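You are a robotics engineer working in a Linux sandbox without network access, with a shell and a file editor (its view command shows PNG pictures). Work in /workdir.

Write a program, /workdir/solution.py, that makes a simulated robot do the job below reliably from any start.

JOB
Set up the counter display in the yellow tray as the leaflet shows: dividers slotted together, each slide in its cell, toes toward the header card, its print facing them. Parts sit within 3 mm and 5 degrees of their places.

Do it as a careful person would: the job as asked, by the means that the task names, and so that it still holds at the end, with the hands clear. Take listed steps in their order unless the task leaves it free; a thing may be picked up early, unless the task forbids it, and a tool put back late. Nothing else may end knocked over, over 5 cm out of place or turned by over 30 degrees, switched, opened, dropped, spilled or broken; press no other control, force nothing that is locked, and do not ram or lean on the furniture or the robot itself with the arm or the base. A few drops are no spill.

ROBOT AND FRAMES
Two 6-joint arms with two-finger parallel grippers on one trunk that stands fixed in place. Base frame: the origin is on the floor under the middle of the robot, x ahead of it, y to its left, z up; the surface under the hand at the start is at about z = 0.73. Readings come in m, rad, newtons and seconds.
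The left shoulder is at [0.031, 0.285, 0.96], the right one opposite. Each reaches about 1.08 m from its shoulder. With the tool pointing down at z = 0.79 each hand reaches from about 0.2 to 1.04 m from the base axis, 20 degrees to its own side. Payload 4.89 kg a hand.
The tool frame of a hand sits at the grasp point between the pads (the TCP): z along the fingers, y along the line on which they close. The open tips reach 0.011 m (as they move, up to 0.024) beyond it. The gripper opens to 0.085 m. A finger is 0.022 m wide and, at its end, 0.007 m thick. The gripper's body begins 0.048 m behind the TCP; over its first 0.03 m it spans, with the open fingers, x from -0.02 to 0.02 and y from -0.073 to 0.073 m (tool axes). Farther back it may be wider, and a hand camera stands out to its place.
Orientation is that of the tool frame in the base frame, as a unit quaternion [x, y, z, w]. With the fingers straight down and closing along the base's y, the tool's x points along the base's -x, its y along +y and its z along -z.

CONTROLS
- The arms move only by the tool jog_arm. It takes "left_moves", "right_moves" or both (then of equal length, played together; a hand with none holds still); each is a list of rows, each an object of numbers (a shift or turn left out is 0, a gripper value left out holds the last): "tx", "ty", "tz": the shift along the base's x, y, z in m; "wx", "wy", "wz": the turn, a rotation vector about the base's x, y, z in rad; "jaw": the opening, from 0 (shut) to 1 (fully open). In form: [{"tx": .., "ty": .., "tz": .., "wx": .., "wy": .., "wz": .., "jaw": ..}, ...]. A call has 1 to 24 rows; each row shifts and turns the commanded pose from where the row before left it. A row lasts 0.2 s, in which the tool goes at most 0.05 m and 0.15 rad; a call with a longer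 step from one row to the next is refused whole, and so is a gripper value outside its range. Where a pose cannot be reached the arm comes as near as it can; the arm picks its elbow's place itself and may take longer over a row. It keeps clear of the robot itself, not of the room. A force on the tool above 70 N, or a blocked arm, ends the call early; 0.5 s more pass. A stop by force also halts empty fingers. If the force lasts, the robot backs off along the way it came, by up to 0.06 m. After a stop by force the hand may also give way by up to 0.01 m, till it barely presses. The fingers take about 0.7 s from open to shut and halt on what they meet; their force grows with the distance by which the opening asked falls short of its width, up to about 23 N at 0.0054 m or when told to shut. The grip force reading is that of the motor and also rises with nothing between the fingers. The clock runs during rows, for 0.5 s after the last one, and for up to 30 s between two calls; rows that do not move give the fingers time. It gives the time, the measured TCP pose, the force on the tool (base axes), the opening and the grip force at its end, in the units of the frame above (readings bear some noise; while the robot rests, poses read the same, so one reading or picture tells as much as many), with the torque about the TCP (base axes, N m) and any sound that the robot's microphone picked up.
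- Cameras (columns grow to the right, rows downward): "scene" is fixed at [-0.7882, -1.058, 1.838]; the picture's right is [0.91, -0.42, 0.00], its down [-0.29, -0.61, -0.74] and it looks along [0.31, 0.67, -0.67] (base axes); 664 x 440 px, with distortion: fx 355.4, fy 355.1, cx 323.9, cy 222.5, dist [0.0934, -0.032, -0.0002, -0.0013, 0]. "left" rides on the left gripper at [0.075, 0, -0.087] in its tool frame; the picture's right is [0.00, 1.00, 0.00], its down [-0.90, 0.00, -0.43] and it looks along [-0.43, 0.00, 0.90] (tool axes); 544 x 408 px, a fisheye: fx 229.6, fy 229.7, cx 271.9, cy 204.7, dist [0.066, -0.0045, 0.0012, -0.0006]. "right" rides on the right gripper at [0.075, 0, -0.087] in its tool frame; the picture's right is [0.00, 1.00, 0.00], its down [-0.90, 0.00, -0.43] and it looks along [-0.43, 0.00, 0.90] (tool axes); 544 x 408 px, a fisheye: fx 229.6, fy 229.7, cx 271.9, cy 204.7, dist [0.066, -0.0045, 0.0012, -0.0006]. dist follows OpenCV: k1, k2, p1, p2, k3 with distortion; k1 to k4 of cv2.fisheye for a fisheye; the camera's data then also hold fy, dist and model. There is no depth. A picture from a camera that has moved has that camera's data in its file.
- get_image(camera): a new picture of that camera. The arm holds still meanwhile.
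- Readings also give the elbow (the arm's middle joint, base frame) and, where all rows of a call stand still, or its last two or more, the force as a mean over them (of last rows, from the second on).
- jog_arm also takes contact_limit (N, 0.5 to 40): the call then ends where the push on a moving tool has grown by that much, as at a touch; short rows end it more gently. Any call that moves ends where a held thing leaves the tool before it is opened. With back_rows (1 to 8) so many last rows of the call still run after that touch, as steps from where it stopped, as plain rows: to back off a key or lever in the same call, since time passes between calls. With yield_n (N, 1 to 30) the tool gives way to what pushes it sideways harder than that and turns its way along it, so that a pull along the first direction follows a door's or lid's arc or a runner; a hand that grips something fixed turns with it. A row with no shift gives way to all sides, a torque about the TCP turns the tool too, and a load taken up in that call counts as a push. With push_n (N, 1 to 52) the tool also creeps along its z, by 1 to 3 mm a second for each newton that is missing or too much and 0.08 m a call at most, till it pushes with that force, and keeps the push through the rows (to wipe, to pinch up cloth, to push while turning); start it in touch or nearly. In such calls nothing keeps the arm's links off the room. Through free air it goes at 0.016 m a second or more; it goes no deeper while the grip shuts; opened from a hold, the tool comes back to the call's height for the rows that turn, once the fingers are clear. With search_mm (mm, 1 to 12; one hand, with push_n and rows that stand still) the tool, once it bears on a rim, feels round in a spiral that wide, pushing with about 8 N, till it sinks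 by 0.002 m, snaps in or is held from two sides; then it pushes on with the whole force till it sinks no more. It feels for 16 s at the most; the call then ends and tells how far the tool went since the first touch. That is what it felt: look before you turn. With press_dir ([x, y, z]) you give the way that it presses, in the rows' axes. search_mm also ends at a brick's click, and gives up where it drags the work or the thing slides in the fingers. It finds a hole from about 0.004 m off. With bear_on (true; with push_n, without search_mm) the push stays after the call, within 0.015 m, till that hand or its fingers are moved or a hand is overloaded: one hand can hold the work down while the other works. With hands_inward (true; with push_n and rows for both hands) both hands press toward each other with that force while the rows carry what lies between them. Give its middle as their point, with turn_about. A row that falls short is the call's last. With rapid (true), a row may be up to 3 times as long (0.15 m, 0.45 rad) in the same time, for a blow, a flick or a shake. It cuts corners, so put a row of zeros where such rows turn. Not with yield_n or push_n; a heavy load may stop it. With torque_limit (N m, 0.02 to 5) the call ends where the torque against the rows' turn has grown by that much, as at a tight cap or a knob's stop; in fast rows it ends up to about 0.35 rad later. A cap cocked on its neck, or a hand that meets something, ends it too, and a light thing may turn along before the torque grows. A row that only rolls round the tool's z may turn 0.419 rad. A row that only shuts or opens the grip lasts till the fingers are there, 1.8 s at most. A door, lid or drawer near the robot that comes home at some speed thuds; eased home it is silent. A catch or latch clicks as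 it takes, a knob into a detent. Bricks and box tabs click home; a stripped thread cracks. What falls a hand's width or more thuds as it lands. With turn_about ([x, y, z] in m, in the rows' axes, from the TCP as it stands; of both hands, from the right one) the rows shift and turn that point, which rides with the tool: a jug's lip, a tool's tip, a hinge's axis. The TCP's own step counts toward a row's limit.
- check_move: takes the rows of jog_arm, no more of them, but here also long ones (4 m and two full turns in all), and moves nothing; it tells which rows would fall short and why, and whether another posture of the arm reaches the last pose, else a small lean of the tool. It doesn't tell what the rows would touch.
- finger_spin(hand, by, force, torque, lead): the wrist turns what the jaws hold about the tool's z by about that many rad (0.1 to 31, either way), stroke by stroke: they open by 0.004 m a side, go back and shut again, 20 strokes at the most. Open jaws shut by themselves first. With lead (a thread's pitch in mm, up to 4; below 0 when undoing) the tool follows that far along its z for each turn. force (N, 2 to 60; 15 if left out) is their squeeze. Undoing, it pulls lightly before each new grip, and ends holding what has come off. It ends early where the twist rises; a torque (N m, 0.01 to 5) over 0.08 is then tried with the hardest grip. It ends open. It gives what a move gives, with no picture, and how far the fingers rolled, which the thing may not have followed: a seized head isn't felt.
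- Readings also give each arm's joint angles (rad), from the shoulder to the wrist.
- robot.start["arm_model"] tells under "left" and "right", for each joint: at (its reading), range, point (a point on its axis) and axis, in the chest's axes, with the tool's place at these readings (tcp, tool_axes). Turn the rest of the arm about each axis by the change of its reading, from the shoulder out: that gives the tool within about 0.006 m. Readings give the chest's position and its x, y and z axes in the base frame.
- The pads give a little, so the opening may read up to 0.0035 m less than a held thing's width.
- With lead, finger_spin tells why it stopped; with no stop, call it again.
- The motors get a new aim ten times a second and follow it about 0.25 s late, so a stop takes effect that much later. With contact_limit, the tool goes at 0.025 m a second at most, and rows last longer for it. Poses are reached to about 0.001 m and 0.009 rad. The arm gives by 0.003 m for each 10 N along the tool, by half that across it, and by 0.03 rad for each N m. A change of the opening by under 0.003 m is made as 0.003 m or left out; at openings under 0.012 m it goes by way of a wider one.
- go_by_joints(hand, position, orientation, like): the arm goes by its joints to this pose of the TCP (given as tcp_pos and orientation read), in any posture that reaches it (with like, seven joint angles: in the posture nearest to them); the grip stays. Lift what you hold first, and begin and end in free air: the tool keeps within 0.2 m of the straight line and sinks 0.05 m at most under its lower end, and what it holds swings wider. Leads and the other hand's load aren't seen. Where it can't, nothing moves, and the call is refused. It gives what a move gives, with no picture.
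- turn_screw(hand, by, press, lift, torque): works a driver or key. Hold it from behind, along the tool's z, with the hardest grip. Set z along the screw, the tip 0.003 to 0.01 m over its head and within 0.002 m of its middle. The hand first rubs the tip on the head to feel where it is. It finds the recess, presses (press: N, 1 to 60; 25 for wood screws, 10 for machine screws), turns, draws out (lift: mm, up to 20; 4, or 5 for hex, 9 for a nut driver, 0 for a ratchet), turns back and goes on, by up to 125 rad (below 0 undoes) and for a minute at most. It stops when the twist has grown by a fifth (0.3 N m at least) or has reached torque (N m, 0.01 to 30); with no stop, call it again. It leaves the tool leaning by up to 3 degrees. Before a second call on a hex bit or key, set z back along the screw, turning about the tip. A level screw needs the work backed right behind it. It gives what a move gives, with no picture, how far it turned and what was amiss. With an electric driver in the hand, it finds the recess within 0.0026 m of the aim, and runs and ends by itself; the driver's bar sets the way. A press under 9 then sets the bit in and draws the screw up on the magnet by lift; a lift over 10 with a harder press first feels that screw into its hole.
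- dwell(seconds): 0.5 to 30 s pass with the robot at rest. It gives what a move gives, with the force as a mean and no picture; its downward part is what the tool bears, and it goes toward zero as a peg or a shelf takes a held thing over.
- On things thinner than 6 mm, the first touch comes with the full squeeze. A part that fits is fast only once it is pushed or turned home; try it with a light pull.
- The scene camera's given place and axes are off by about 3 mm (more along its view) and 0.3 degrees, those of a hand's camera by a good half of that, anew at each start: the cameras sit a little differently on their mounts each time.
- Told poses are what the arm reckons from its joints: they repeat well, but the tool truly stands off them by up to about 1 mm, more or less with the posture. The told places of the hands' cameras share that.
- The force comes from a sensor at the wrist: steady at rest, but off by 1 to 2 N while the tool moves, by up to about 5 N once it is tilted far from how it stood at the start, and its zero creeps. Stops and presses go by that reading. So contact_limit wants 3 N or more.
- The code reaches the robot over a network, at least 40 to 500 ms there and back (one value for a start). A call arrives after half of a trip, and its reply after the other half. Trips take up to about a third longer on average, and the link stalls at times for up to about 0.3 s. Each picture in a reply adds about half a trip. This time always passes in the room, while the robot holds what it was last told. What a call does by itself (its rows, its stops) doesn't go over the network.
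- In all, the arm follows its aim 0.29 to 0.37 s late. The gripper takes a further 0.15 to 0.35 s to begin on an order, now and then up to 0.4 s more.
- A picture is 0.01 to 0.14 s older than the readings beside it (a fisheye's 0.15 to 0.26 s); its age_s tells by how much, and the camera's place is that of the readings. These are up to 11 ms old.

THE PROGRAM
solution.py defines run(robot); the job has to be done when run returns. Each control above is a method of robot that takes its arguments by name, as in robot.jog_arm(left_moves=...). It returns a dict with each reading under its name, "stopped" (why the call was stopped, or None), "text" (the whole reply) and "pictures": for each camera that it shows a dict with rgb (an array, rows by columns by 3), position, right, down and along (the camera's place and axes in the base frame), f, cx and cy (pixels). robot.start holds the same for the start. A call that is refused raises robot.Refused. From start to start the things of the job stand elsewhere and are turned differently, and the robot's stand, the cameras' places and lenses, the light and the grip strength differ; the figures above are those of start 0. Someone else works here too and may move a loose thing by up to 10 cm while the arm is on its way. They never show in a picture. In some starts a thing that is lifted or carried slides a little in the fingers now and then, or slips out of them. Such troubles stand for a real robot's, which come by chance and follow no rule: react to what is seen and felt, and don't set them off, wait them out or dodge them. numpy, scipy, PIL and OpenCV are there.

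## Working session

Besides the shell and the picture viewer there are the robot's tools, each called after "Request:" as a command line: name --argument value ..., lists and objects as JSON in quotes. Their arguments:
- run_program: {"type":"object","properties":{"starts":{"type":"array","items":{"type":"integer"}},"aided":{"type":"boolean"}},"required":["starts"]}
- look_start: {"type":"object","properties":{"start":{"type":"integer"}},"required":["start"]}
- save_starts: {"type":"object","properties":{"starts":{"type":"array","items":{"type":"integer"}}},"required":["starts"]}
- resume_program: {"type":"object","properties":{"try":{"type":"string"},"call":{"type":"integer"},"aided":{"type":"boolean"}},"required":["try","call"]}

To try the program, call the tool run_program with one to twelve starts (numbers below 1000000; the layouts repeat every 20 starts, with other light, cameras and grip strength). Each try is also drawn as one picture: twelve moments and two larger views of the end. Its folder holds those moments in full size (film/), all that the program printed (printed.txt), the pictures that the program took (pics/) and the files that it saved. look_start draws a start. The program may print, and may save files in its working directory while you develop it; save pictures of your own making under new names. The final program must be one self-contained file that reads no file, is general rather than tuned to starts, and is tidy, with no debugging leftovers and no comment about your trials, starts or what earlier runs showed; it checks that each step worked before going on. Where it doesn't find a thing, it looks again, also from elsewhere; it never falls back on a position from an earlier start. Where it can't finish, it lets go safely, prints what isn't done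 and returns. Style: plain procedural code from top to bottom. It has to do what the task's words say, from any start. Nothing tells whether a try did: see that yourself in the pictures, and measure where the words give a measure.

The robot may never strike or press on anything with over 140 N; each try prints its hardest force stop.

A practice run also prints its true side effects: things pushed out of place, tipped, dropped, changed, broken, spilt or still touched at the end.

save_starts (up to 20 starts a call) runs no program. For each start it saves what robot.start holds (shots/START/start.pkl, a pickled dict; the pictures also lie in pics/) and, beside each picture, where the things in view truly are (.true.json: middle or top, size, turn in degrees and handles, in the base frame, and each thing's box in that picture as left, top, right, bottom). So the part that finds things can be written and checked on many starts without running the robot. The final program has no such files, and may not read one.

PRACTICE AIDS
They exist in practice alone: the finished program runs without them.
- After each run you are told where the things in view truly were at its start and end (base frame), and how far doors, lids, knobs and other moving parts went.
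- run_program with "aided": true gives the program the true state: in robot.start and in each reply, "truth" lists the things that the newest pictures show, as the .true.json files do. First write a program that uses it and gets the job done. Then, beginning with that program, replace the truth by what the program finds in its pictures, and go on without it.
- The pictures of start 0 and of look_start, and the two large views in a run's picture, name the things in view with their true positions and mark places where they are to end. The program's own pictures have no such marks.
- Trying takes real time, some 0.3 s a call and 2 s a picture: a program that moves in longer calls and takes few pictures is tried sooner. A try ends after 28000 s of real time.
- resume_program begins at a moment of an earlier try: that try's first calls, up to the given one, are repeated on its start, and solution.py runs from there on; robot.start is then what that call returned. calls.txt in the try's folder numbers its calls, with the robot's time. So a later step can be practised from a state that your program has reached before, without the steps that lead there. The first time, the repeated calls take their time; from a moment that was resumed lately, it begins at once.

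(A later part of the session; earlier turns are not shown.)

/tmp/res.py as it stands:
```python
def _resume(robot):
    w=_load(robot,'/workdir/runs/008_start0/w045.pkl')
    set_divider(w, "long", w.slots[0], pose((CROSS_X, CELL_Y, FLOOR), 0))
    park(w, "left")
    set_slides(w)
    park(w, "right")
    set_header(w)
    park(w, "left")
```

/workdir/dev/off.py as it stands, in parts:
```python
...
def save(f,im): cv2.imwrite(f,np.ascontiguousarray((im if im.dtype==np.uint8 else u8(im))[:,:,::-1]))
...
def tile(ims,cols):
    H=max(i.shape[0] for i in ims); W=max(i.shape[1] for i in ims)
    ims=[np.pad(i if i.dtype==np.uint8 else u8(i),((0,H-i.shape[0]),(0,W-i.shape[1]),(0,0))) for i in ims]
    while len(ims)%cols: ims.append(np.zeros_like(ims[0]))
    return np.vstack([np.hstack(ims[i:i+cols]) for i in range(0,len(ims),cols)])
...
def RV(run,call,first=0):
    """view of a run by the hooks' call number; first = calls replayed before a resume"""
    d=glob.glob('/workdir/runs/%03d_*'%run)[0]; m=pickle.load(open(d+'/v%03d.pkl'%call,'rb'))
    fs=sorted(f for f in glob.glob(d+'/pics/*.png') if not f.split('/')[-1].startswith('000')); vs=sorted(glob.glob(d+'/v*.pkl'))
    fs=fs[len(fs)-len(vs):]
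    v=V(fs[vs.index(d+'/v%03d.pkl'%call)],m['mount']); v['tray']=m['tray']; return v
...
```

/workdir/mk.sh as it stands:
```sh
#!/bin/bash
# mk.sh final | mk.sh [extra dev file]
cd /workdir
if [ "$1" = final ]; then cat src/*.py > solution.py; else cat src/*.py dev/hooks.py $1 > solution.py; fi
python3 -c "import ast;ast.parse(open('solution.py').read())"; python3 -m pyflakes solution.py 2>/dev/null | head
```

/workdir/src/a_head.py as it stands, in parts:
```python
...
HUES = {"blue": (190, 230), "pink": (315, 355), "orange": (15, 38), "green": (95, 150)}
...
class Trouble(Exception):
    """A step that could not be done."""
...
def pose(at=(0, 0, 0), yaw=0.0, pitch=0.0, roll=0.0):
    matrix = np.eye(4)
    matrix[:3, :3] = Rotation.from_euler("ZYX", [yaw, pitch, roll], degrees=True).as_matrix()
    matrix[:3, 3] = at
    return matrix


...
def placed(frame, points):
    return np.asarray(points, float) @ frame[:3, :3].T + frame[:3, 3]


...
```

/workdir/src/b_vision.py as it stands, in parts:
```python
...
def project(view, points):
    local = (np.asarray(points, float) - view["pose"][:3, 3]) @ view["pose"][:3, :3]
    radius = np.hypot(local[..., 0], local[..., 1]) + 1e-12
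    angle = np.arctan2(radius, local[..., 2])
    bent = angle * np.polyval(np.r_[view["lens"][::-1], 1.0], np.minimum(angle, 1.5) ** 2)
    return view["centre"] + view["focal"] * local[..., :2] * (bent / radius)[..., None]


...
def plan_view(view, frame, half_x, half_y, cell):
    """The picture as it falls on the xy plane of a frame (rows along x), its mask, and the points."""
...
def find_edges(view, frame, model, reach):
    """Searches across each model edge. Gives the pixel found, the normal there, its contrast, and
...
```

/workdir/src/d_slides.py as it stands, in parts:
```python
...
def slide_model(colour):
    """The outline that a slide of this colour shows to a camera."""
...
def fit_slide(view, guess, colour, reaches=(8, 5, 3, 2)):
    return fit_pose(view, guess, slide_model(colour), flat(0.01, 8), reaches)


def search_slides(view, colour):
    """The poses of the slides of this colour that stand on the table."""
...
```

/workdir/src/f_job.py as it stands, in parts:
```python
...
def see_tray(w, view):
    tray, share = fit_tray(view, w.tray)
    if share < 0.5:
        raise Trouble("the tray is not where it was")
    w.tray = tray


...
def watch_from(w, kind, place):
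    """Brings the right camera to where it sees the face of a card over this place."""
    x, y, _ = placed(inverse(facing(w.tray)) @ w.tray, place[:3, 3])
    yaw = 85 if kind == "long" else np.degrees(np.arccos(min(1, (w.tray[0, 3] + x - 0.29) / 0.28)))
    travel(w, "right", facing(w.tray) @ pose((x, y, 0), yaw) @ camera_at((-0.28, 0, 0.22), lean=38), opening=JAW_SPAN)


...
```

View /tmp/a.png

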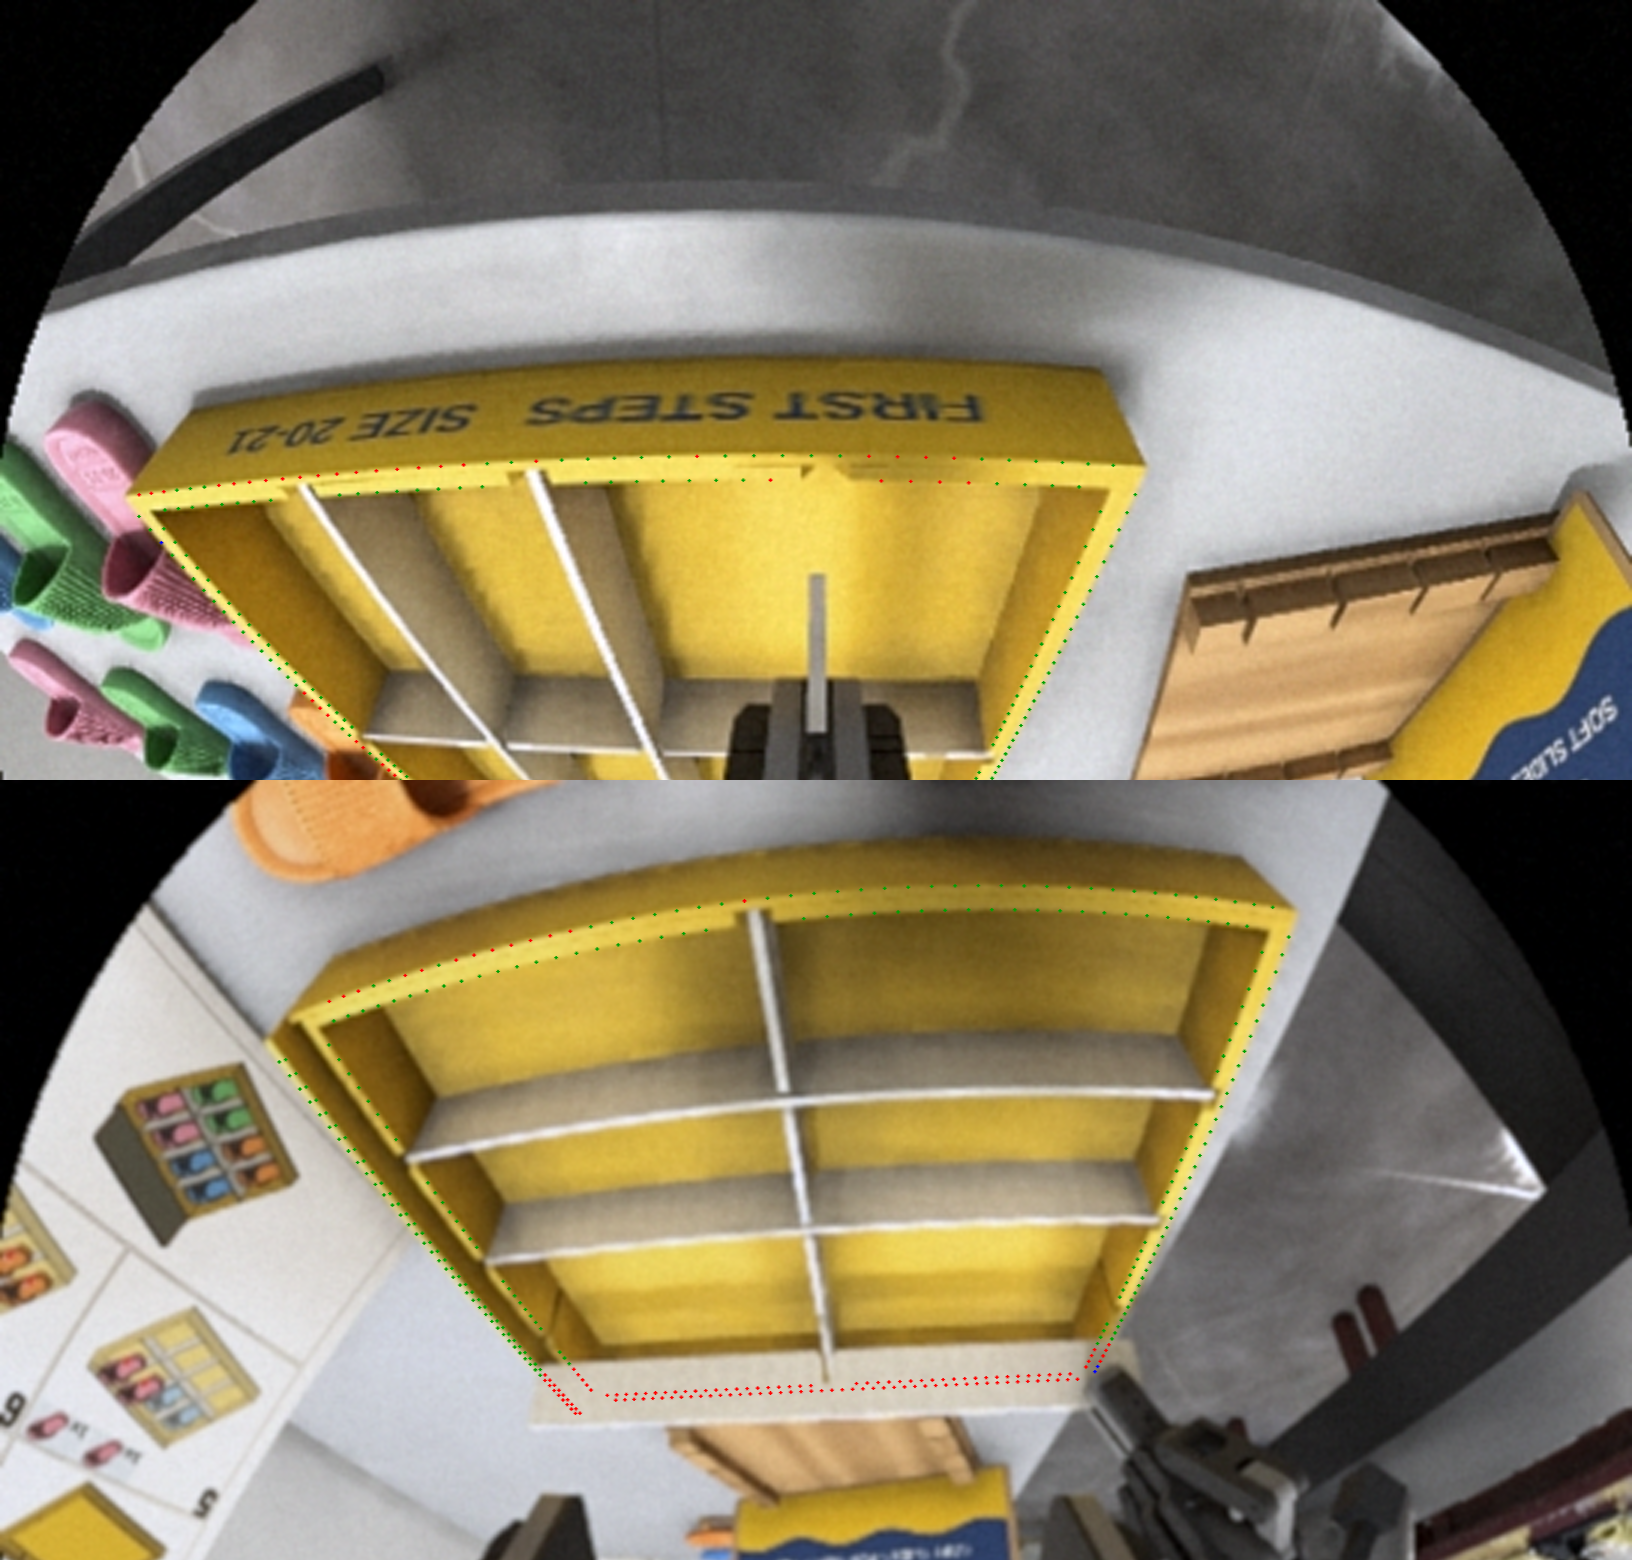

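```bash
cd /workdir; sed -i 's/    if share < 0.5:\n        raise Trouble("the tray/X/' src/f_job.py; python3 - <<'E'
s=open('/workdir/src/f_job.py').read()
s=s.replace('''    if share < 0.5:
        raise Trouble("the tray''','''    if share < 0.33:
        raise Trouble("the tray''').replace('yaw = 85 if','yaw = 100 if')
open('/workdir/src/f_job.py','w').write(s)
E
./mk.sh /tmp/res.py
```

```text
(no output)
```

Request:
resume_program --try "008_start0" --call 89 --aided true

```text
start 0: the program ran to its end; ended at 519 s after 140 calls; force stops 0; side effects: none; picture: runs/010_start0/film.png
truly, at the start (base frame, m): display tray middle [0.579, 0.034, 0.756], turned -88.0 degrees; three-slot divider middle [0.572, 0.358, 0.755], turned 18.0 degrees; one-slot divider middle [0.56, 0.394, 0.755], turned 18.0 degrees; one-slot divider middle [0.583, 0.322, 0.755], turned 18.0 degrees; one-slot divider middle [0.595, 0.286, 0.755], turned 18.0 degrees; header card middle [0.549, 0.427, 0.805], turned 18.0 degrees; blue slide middle [0.677, -0.242, 0.752], turned -93.0 degrees; blue slide middle [0.483, -0.337, 0.752], turned -92.0 degrees; pink slide middle [0.65, -0.419, 0.752], turned -90.0 degrees; pink slide middle [0.486, -0.161, 0.752], turned -85.0 degrees; orange slide middle [0.473, -0.417, 0.752], turned -86.0 degrees; orange slide middle [0.67, -0.158, 0.752], turned -87.0 degrees; green slide middle [0.494, -0.244, 0.752], turned -88.0 degrees; green slide middle [0.672, -0.324, 0.752], turned -84.0 degrees; card stand middle [0.572, 0.358, 0.741], turned -72.0 degrees; leaflet middle [0.896, -0.149, 0.863], turned -81.0 degrees
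truly, at the end (base frame, m): display tray middle [0.578, 0.032, 0.756], turned -87.0 degrees; three-slot divider middle [0.577, 0.032, 0.751], turned -87.0 degrees; one-slot divider middle [0.573, 0.098, 0.751], turned 2.0 degrees; one-slot divider middle [0.576, 0.032, 0.751], turned 3.0 degrees; one-slot divider middle [0.579, -0.035, 0.751], turned 3.0 degrees; header card middle [0.727, 0.038, 0.801], turned -88.0 degrees; blue slide middle [0.647, 0.137, 0.756], turned -87.0 degrees; blue slide middle [0.648, 0.068, 0.756], turned -88.0 degrees; pink slide middle [0.653, -0.066, 0.756], turned -89.0 degrees; pink slide middle [0.65, 0.003, 0.756], turned -90.0 degrees; orange slide middle [0.502, 0.129, 0.756], turned -88.0 degrees; orange slide middle [0.67, -0.158, 0.752], turned -87.0 degrees; green slide middle [0.506, -0.005, 0.756], turned -89.0 degrees; green slide middle [0.509, -0.072, 0.756], turned -89.0 degrees; yellow sole layer middle [0.505, 0.594, 0.745], turned -90.0 degrees; card stand middle [0.573, 0.355, 0.741], turned -72.0 degrees
30.0] y2.42 p0.00 r0.00 share 0.95
116   461 fit_slide<set_slide<set_slides: fit [506.9 -71.5 734.0] y0.84 p0.00 r0.00 share 0.80 intray [-75.2 -101.3 4.0] y-1.58 p0.00 r0.00
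=== set_header [] at call 117
119   469 take_card<set_header: LOOK left 
119   469 see_stand<take_card<set_header: fit [572.8 355.1 730.0] y18.30 p0.00 r0.00 share 0.87 intray [8.6 322.2 0.0] y15.88 p0.00 r0.00
120   472 take_card<set_header: l [548.5 427.7 905.1] h18.1 F[0.6 0.1 0.3] T[-0.02, 0.08, 0.04] w34.9 
121   475 feel<take_card<set_header: l [549.1 427.5 870.2] h18.1 F[0.7 0.  0.5] T[-0.01, 0.1, 0.0] w34.9 
122   477 set_jaws<take_card<set_header: l [549.1 427.6 870.2] h18.1 F[0.7 0.5 0.3] T[-0.02, 0.11, 0.03] w2.9 
123   479 take_card<set_header: l [548.4 426.9 930.2] h18.5 F[ 0.9  0.1 -0.6] T[-0.05, 0.14, 0.0] w2.9 
125   488 move_card<set_header: l [720.1 39.4 923.6] h-87.4 F[0.3 0.  0.2] T[0.0, 0.02, 0.0] w2.9 
126   488 set_header: LOOK left heade[0.72, 0.039, 0.859] y-87 t0
126   488 see_tray<set_header: tray [579.2 31.7 730.0] y2.43 p0.00 r0.00 share 0.82
128   493 see_card<set_header: LOOK right heade[0.72, 0.039, 0.859] y-87 t0
128   493 see_tray<see_card<set_header: tray [576.8 33.1 730.0] y2.42 p0.00 r0.00 share 0.95
128   493 see_card<set_header: fit [719.1 40.2 787.9] y-87.41 p0.17 r0.00 share 0.95 intray [142.5 1.1 57.9] y-89.83 p0.17 r0.00
129   495 move_card<set_header: l [719.3 38.9 911.5] h-87.9 F[ 0.4 -0.1  0.2] T[-0.01, 0.04, 0.01] w2.9 
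130   498 move_card<set_header: l [728.7 39.4 910.7] h-87.6 F[-0.4  0.4 -0.6] T[0.09, 0.24, -0.03] w2.9 
131   498 set_header: LOOK right heade[0.728, 0.038, 0.846] y-87 t1
132   501 feel<set_header: l [728.1 38.6 895.6] h-87.6 F[ 0.2 -0.1  0.2] T[-0.04, 0.28, 0.0] w2.9 
133   501 set_header: LOOK right heade[0.728, 0.038, 0.831] y-87 t1
134   503 set_header: l [727.4 39.1 895.8] h-87.6 F[1.2 0.2 0.4] T[-0.04, 0.22, 0.0] w2.9 
135   506 feel<set_header: l [727.5 38.9 872.1] h-87.6 F[0.7 0.1 0.5] T[-0.01, 0.13, 0.0] w2.9 
136   508 set_jaws<set_header: l [727.5 38.9 872.1] h-87.6 F[ 0.8 -0.1  0.6] T[0.02, 0.11, 0.01] w30.1 
137   510 set_header: l [726.5 39.2 911.7] h-87.6 F[ 0.8 -0.1 -0.2] T[0.03, 0.11, 0.01] w30.1 
138   510 set_header: LOOK right heade[0.727, 0.038, 0.801] y-88 t0
138   510 set_header: tray [577.4 33.2 730.0] y2.42 p0.00 r0.00 share 0.36
138   510 set_header: fit [725.7 39.5 733.7] y-87.58 p0.36 r-0.56 share 0.83 intray [148.5 -0.0 3.7] y-90.00 p0.36 r-0.56
END real 458 s, sim 519 s, calls 140, looks 42
```

```bash
cd /workdir; cut -c1-210 runs/010_start0/printed.txt | sed -n '11,50p'; grep 'fit_slide.*734' runs/010_start0/printed.txt | cut -c40-200
```

```text
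 10   230 move_card<set_divider: l [433.6 92.5 827.9] h2.5 F[0.7 1.2 0.4] T[-0.16, 0.14, -0.05] w2.9 
 11   230 see_card<set_divider: LOOK right one-s[0.572, 0.098, 0.803] y3 t0
 11   230 see_tray<see_card<set_divider: tray [577.7 33.5 730.0] y2.49 p0.00 r0.00 share 0.48
 11   230 see_card<set_divider: fit [571.5 99.7 786.0] y2.53 p0.12 r0.08 share 0.96 intray [-3.3 66.4 56.0] y0.04 p0.12 r0.08
 12   233 move_card<set_divider: l [436.0 93.9 819.0] h2.5 F[0.6 0.5 0.5] T[-0.07, 0.11, -0.01] w2.9 
 13   235 move_card<set_divider: l [436.6 93.7 796.8] h2.3 F[0.7 0.7 0.2] T[-0.07, 0.11, -0.01] w3.2 
 14   235 set_divider: LOOK right one-s[0.575, 0.099, 0.772] y2 t1
 15   238 set_divider: l [434.3 93.9 797.0] h2.3 F[ 1.1  0.4 -0.1] T[-0.03, 0.15, 0.01] w2.9 
 16   238 set_divider: LOOK right one-s[0.573, 0.099, 0.772] y2 t0
 17   242 feel<set_divider: l [434.3 93.1 787.0] h2.3 F[0.1 0.6 0.7] T[-0.08, 0.07, 0.01] w2.9 
 18   242 set_divider: LOOK right one-s[0.573, 0.098, 0.762] y2 t0
 19   244 set_jaws<set_divider: l [434.3 93.1 786.9] h2.3 F[0.3 0.7 0.6] T[-0.1, 0.08, -0.03] w14.1 
 20   246 set_divider: l [433.6 93.4 846.8] h2.4 F[ 0.   0.7 -0.5] T[-0.1, -0.01, -0.05] w14.1 
 21   246 set_divider: LOOK right 
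 21   246 set_divider: tray [577.8 32.7 730.0] y2.50 p0.00 r0.00 share 0.99
 21   246 set_divider: fit [572.9 99.6 734.9] y2.50 p0.11 r-0.00 share 0.50 intray [-2.0 67.0 4.9] y-0.00 p0.11 r-0.00
 25   258 look_from<set_slides: LOOK right 
 25   258 set_slides: blue [677.7 -241.8 730.0] y-4.77 p0.00 r0.00 | [484.0 -336.1 730.0] y-1.78 p0.00 r0.00
=== set_slide ['blue', 'left'] at call 25
 27   263 look_from<set_slide<set_slides: LOOK right 
 27   263 fit_slide<set_slide<set_slides: fit [677.1 -241.0 730.0] y-3.63 p0.00 r0.00 share 0.83 intray [87.2 -277.8 0.0] y-6.12 p0.00 r0.00
 28   266 set_slide<set_slides: r [690.3 -245.6 808.7] h-93.3 F[-1.2 -0.2 -0.4] T[0.06, -0.16, -0.07] w65.9 
 29   269 feel<set_slide<set_slides: r [691.6 -245.1 773.5] h-93.3 F[-1.  -0.1 -0.7] T[0.06, -0.12, -0.05] w65.9 
 30   272 set_jaws<set_slide<set_slides: r [691.8 -245.2 774.7] h-93.3 F[-1.7  0.1  2.6] T[0.12, -0.22, -0.07] w35.8 
 31   276 set_slide<set_slides: r [659.3 132.7 834.0] h-87.7 F[-1.  -1.1 -1.3] T[0.2, -0.13, -0.06] w35.8 
 32   276 set_slide<set_slides: LOOK right blue [0.647, 0.134, 0.812] y-88 t0
 32   276 see_tray<set_slide<set_slides: tray [577.6 33.1 730.0] y2.45 p0.00 r0.00 share 1.00
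 32   276 set_slide<set_slides: fit [643.4 135.3 786.3] y1.66 p1.35 r0.62 share 0.63 intray [70.1 99.3 56.3] y-0.79 p1.35 r0.62
 33   279 set_slide<set_slides: r [658.9 134.6 821.7] h-87.0 F[-1.3 -0.1 -0.6] T[0.03, -0.17, -0.08] w35.8 
 34   282 feel<set_slide<set_slides: r [659.0 134.8 781.7] h-87.0 F[-1.  -0.3 -0.4] T[0.05, -0.13, -0.05] w35.8 
 35   282 set_slide<set_slides: LOOK right blue [0.647, 0.136, 0.759] y-87 t1
 36   285 set_jaws<set_slide<set_slides: r [659.0 134.8 781.9] h-87.0 F[-1.3 -0.4 -0.2] T[0.08, -0.17, -0.06] w62.4 
 37   287 set_slide<set_slides: r [646.1 105.2 813.5] h-87.4 F[-1.  -0.2 -0.6] T[0.08, -0.12, -0.07] w62.4 
 38   287 set_slide<set_slides: LOOK right 
 38   287 see_tray<set_slide<set_slides: tray [577.6 33.1 730.0] y2.48 p0.00 r0.00 share 0.99
 38   287 fit_slide<set_slide<set_slides: fit [645.4 138.0 734.0] y2.34 p0.00 r0.00 share 0.89 intray [72.3 101.9 4.0] y-0.13 p0.00 r0.00
=== set_slide ['blue', 'right'] at call 38
 40   293 look_from<set_slide<set_slides: LOOK right 
 40   293 fit_slide<set_slide<set_slides: fit [483.6 -336.2 730.0] y-1.65 p0.00 r0.00 share 0.85 intray [-109.8 -364.8 0.0] y-4.12 p0.00 r0.00
 41   295 set_slide<set_slides: r [498.0 -340.1 808.4] h-91.5 F[-0.9 -0.9 -0.2] T[0.13, -0.12, -0.05] w66.6 
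s: fit [645.4 138.0 734.0] y2.34 p0.00 r0.00 share 0.89 intray [72.3 101.9 4.0] y-0.13 p0.00 r0.00
s: fit [647.2 69.3 734.0] y2.15 p0.00 r0.00 share 0.65 intray [70.8 33.2 4.0] y-0.35 p0.00 r0.00
s: fit [650.0 3.7 734.0] y1.28 p0.00 r0.00 share 0.76 intray [70.4 -32.4 4.0] y-1.22 p0.00 r0.00
s: fit [651.4 -65.1 734.0] y1.08 p0.00 r0.00 share 0.84 intray [68.8 -101.2 4.0] y-1.44 p0.00 r0.00
s: fit [501.5 130.4 734.0] y1.56 p0.00 r0.00 share 0.84 intray [-73.3 100.8 4.0] y-0.92 p0.00 r0.00
s: fit [504.3 -4.1 734.0] y0.80 p0.00 r0.00 share 0.89 intray [-75.1 -33.6 4.0] y-1.73 p0.00 r0.00
s: fit [506.9 -71.5 734.0] y0.84 p0.00 r0.00 share 0.80 intray [-75.2 -101.3 4.0] y-1.58 p0.00 r0.00
```

View /workdir/runs/010_start0/film.png

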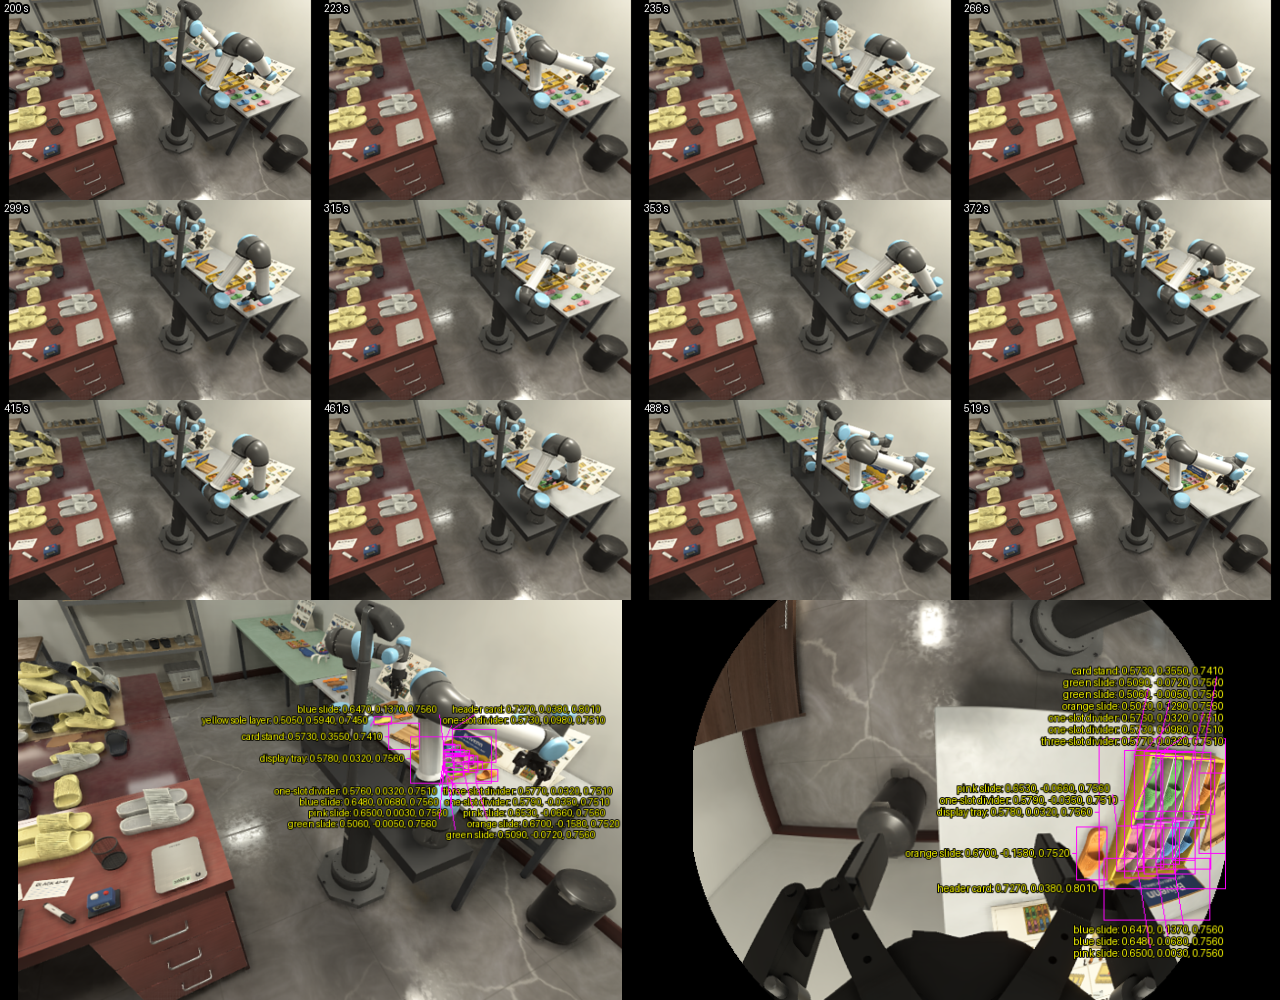

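```bash
cd /workdir; ls runs/010_start0/v*.pkl | sed 's/.*v//;s/.pkl//' | tr '\n' ' '; cat > /tmp/m.py <<'E'
exec(open('/workdir/dev/off.py').read())
ims=[RV(10,c)['rgb'] for c in (25,27,32,35,38,40)]
a=tile(ims,3)
ims=[]
for c,col in ((27,'blue'),(40,'blue'),(53,'pink'),(66,'pink'),(79,'orange'),(92,'green'),(105,'green')):
    v=RV(10,c); p=v['pose'][:3,3]; f=min(search_slides(v,col),key=lambda f:np.linalg.norm(f[:2,3]-p[:2]))
    rgb,cl,P=plan_view(v,f@pose((0,0,0.015)),0.075,0.04,0.00035); ims.append(rgb[::-1,::-1])
save('/tmp/a.png',tile([a,tile(ims,7)],1)[:1250])
E
python3 /tmp/m.py
```

```text
002 008 011 014 016 018 021 025 027 032 035 038 040 045 048 051 053 058 061 064 066 071 074 077 079 084 087 090 092 097 100 103 105 110 113 116 119 126 128 131 133 138 
```

View /tmp/a.png

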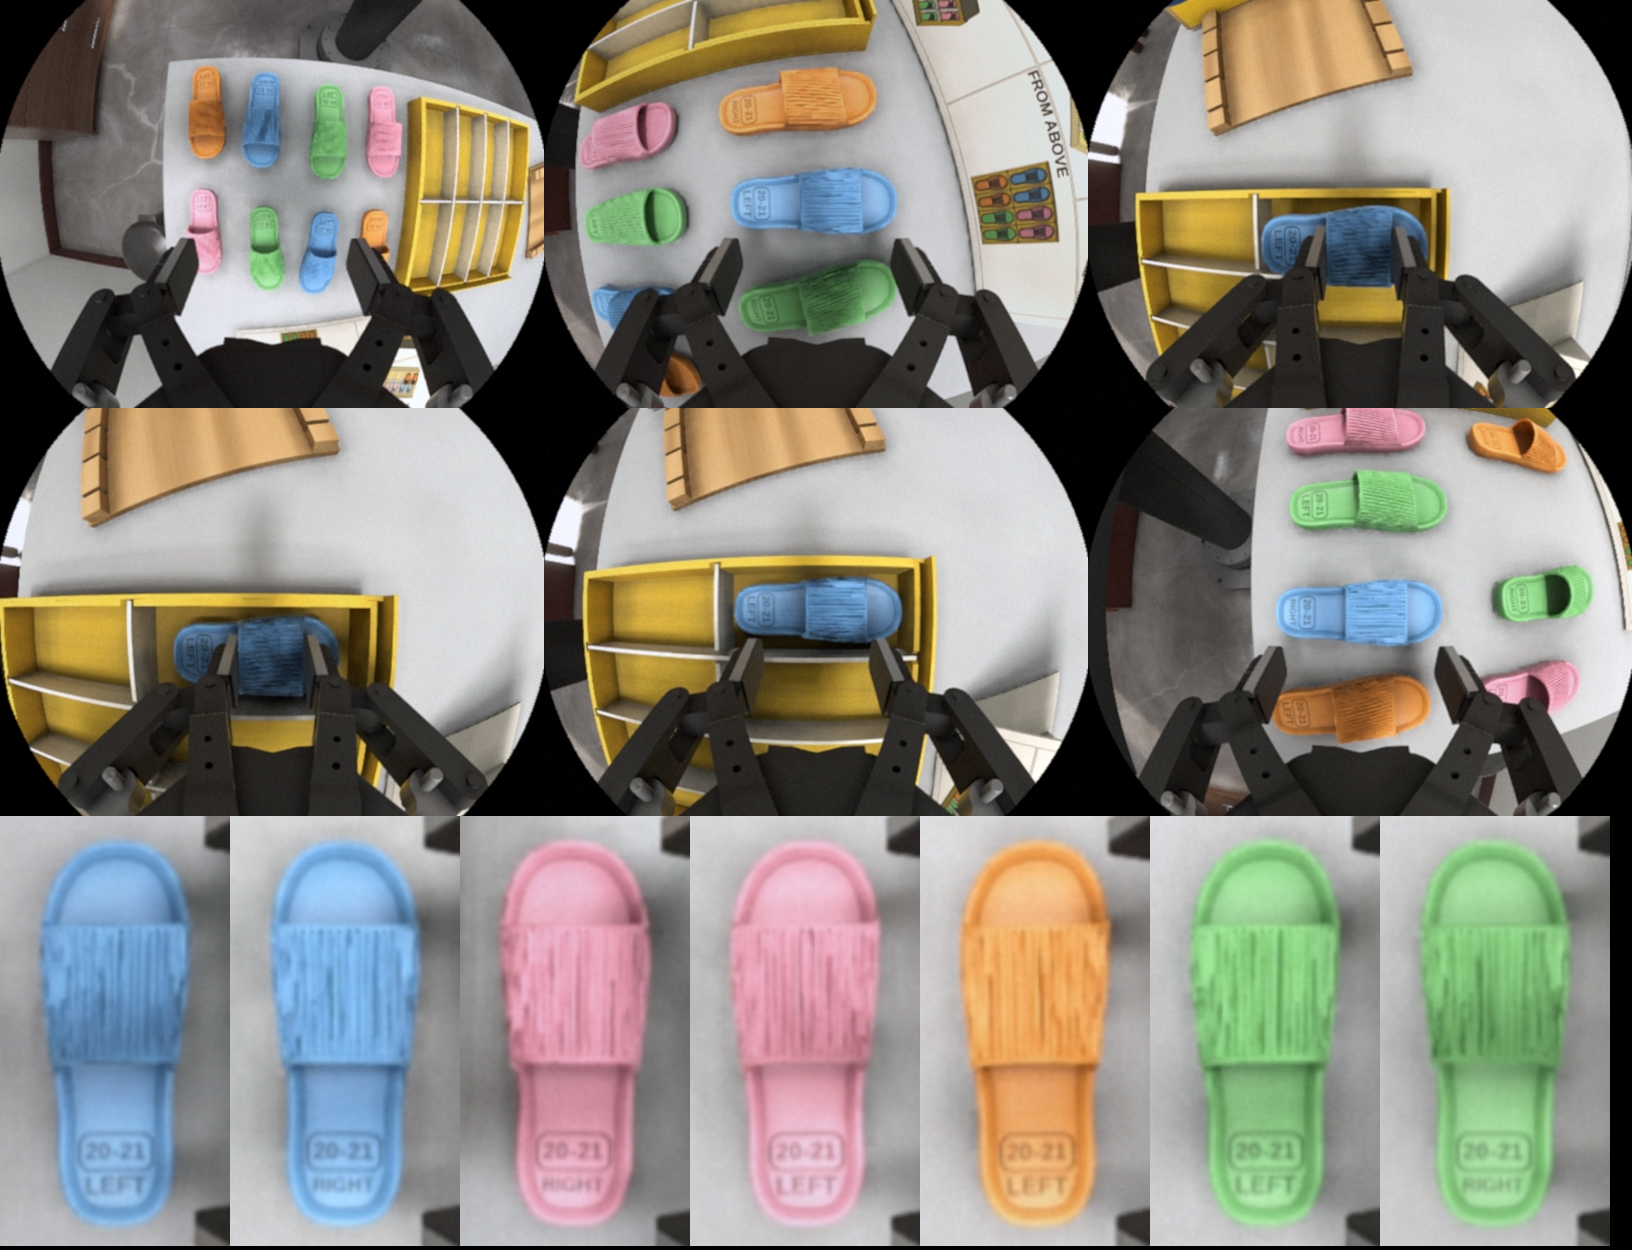

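```bash
cd /workdir; cat > /tmp/shape.py <<'E'
exec(open('/workdir/dev/off.py').read())
from scipy.optimize import least_squares
import time
data=[]
for c in (25,27,40,53,66,79,92,105):
    v=RV(10,c)
    for col in HUES:
        for f in search_slides(v,col):
            if np.linalg.norm(f[:2,3]-v['pose'][:2,3])<0.2 and f[1,3]<-0.13: data.append([v,f,col])
print(len(data))
AL=np.array([-67,-66,-63.5,-59,-53,-45,-25,-10,5,20,35,46,54,60,64,66.2,67.])
p0=np.r_[[6.5,12,16.5,19.2,20,20,21,23,25,25.3,24,21,16.5,11,5], 15,5,0.97,1.0, -10,22.5,44,14,25.5,38,38,26.3,32,0.8]
def parts(p):
    half=np.r_[0,p[:15],0]/1000; zt,zm,s0,s1=p[15:19]
    sole=np.array([(x*sh,side*y*sh,z) for x,y in zip(AL/1000,half) for side in(1,-1) for z,sh in((0.0005,s0),(zm/1000,1),(zt/1000,s1))])
    st=[(x/1000,w/1000*np.cos(a),0.014+(t/1000-0.014)*np.sin(a)**p[28]) for x,w,t in p[19:28].reshape(3,3) for a in np.linspace(0,3.14,13)]
    return [sole[sole[:,0]<-0.005],sole[sole[:,0]>-0.015],np.array(st)]
p=p0.copy(); sig=np.r_[[1]*15,1,2,0.02,0.02,[1]*9,0.1]
for it in range(4):
    slide_parts=lambda: parts(p)
    pts=[];sh=[]
    for d in data:
        d[1],s=fit_slide(d[0],d[1],d[2],(3,2)); sh.append(s); M=slide_model(d[2])(d[0],d[1]); q,n,c,ok=find_edges(d[0],d[1],M,3); pts.append(q[c>0.05])
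    print('share',np.mean(sh))
    def res(x):
        P=parts(p0+x*sig); out=[]
        for (v,f,col),q in zip(data,pts):
            D=[]
            for part in P:
                px=project(v,placed(f,part)); h=px[cv2.convexHull(px.astype(np.float32),returnPoints=False)[:,0]]
                e=np.roll(h,-1,0)-h; L=np.linalg.norm(e,axis=1); k=L>0.05; n=np.c_[e[k,1],-e[k,0]]/L[k,None]
                D.append(((q[:,None]-h[k])*n).sum(2).max(1))
            out.append(np.min(D,0))
        return np.r_[np.concatenate(out),x*0.7]
    r=least_squares(res,(p-p0)/sig,loss='soft_l1',f_scale=0.5,max_nfev=6,diff_step=None,x_scale=1,jac='2-point'); p=p0+r.x*sig
    print(np.round(p,2).tolist(),np.std(r.fun))
E
time python3 /tmp/shape.py
```

```text
27
share 0.8643709053800275
[7.37, 13.45, 16.88, 19.27, 19.84, 19.43, 20.41, 23.62, 25.08, 25.38, 24.26, 21.13, 17.42, 12.11, 4.68, 14.98, 5.8, 0.96, 1.01, -11.15, 21.88, 43.93, 14.07, 25.26, 35.79, 37.48, 26.26, 27.71, 0.72] 0.631482681087682
share 0.9469582093499317
[7.47, 13.4, 16.75, 19.18, 19.82, 19.6, 20.3, 23.74, 25.34, 25.64, 24.27, 21.21, 17.33, 12.62, 5.93, 15.08, 6.02, 0.95, 1.01, -10.61, 21.84, 43.99, 14.14, 25.09, 34.5, 36.86, 26.33, 26.39, 0.66] 0.5470974725410865
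share 0.9546732398955051
[7.3, 13.25, 16.78, 19.15, 19.82, 19.65, 20.22, 24.0, 25.46, 25.7, 24.23, 21.17, 17.22, 12.58, 5.52, 15.15, 6.13, 0.95, 1.01, -11.13, 21.79, 43.32, 13.52, 24.39, 35.87, 37.39, 26.07, 26.01, 0.64] 0.5513023903917865
share 0.953989420446922
[7.39, 13.24, 16.79, 19.14, 19.81, 19.61, 20.27, 23.89, 25.48, 25.76, 24.22, 21.17, 17.18, 12.55, 5.33, 15.22, 6.1, 0.94, 1.01, -10.62, 21.95, 42.93, 13.54, 24.08, 36.0, 37.08, 26.01, 26.18, 0.61] 0.5405018998033604
real	0m12.853s
user	0m14.518s
sys	0m0.216s
```

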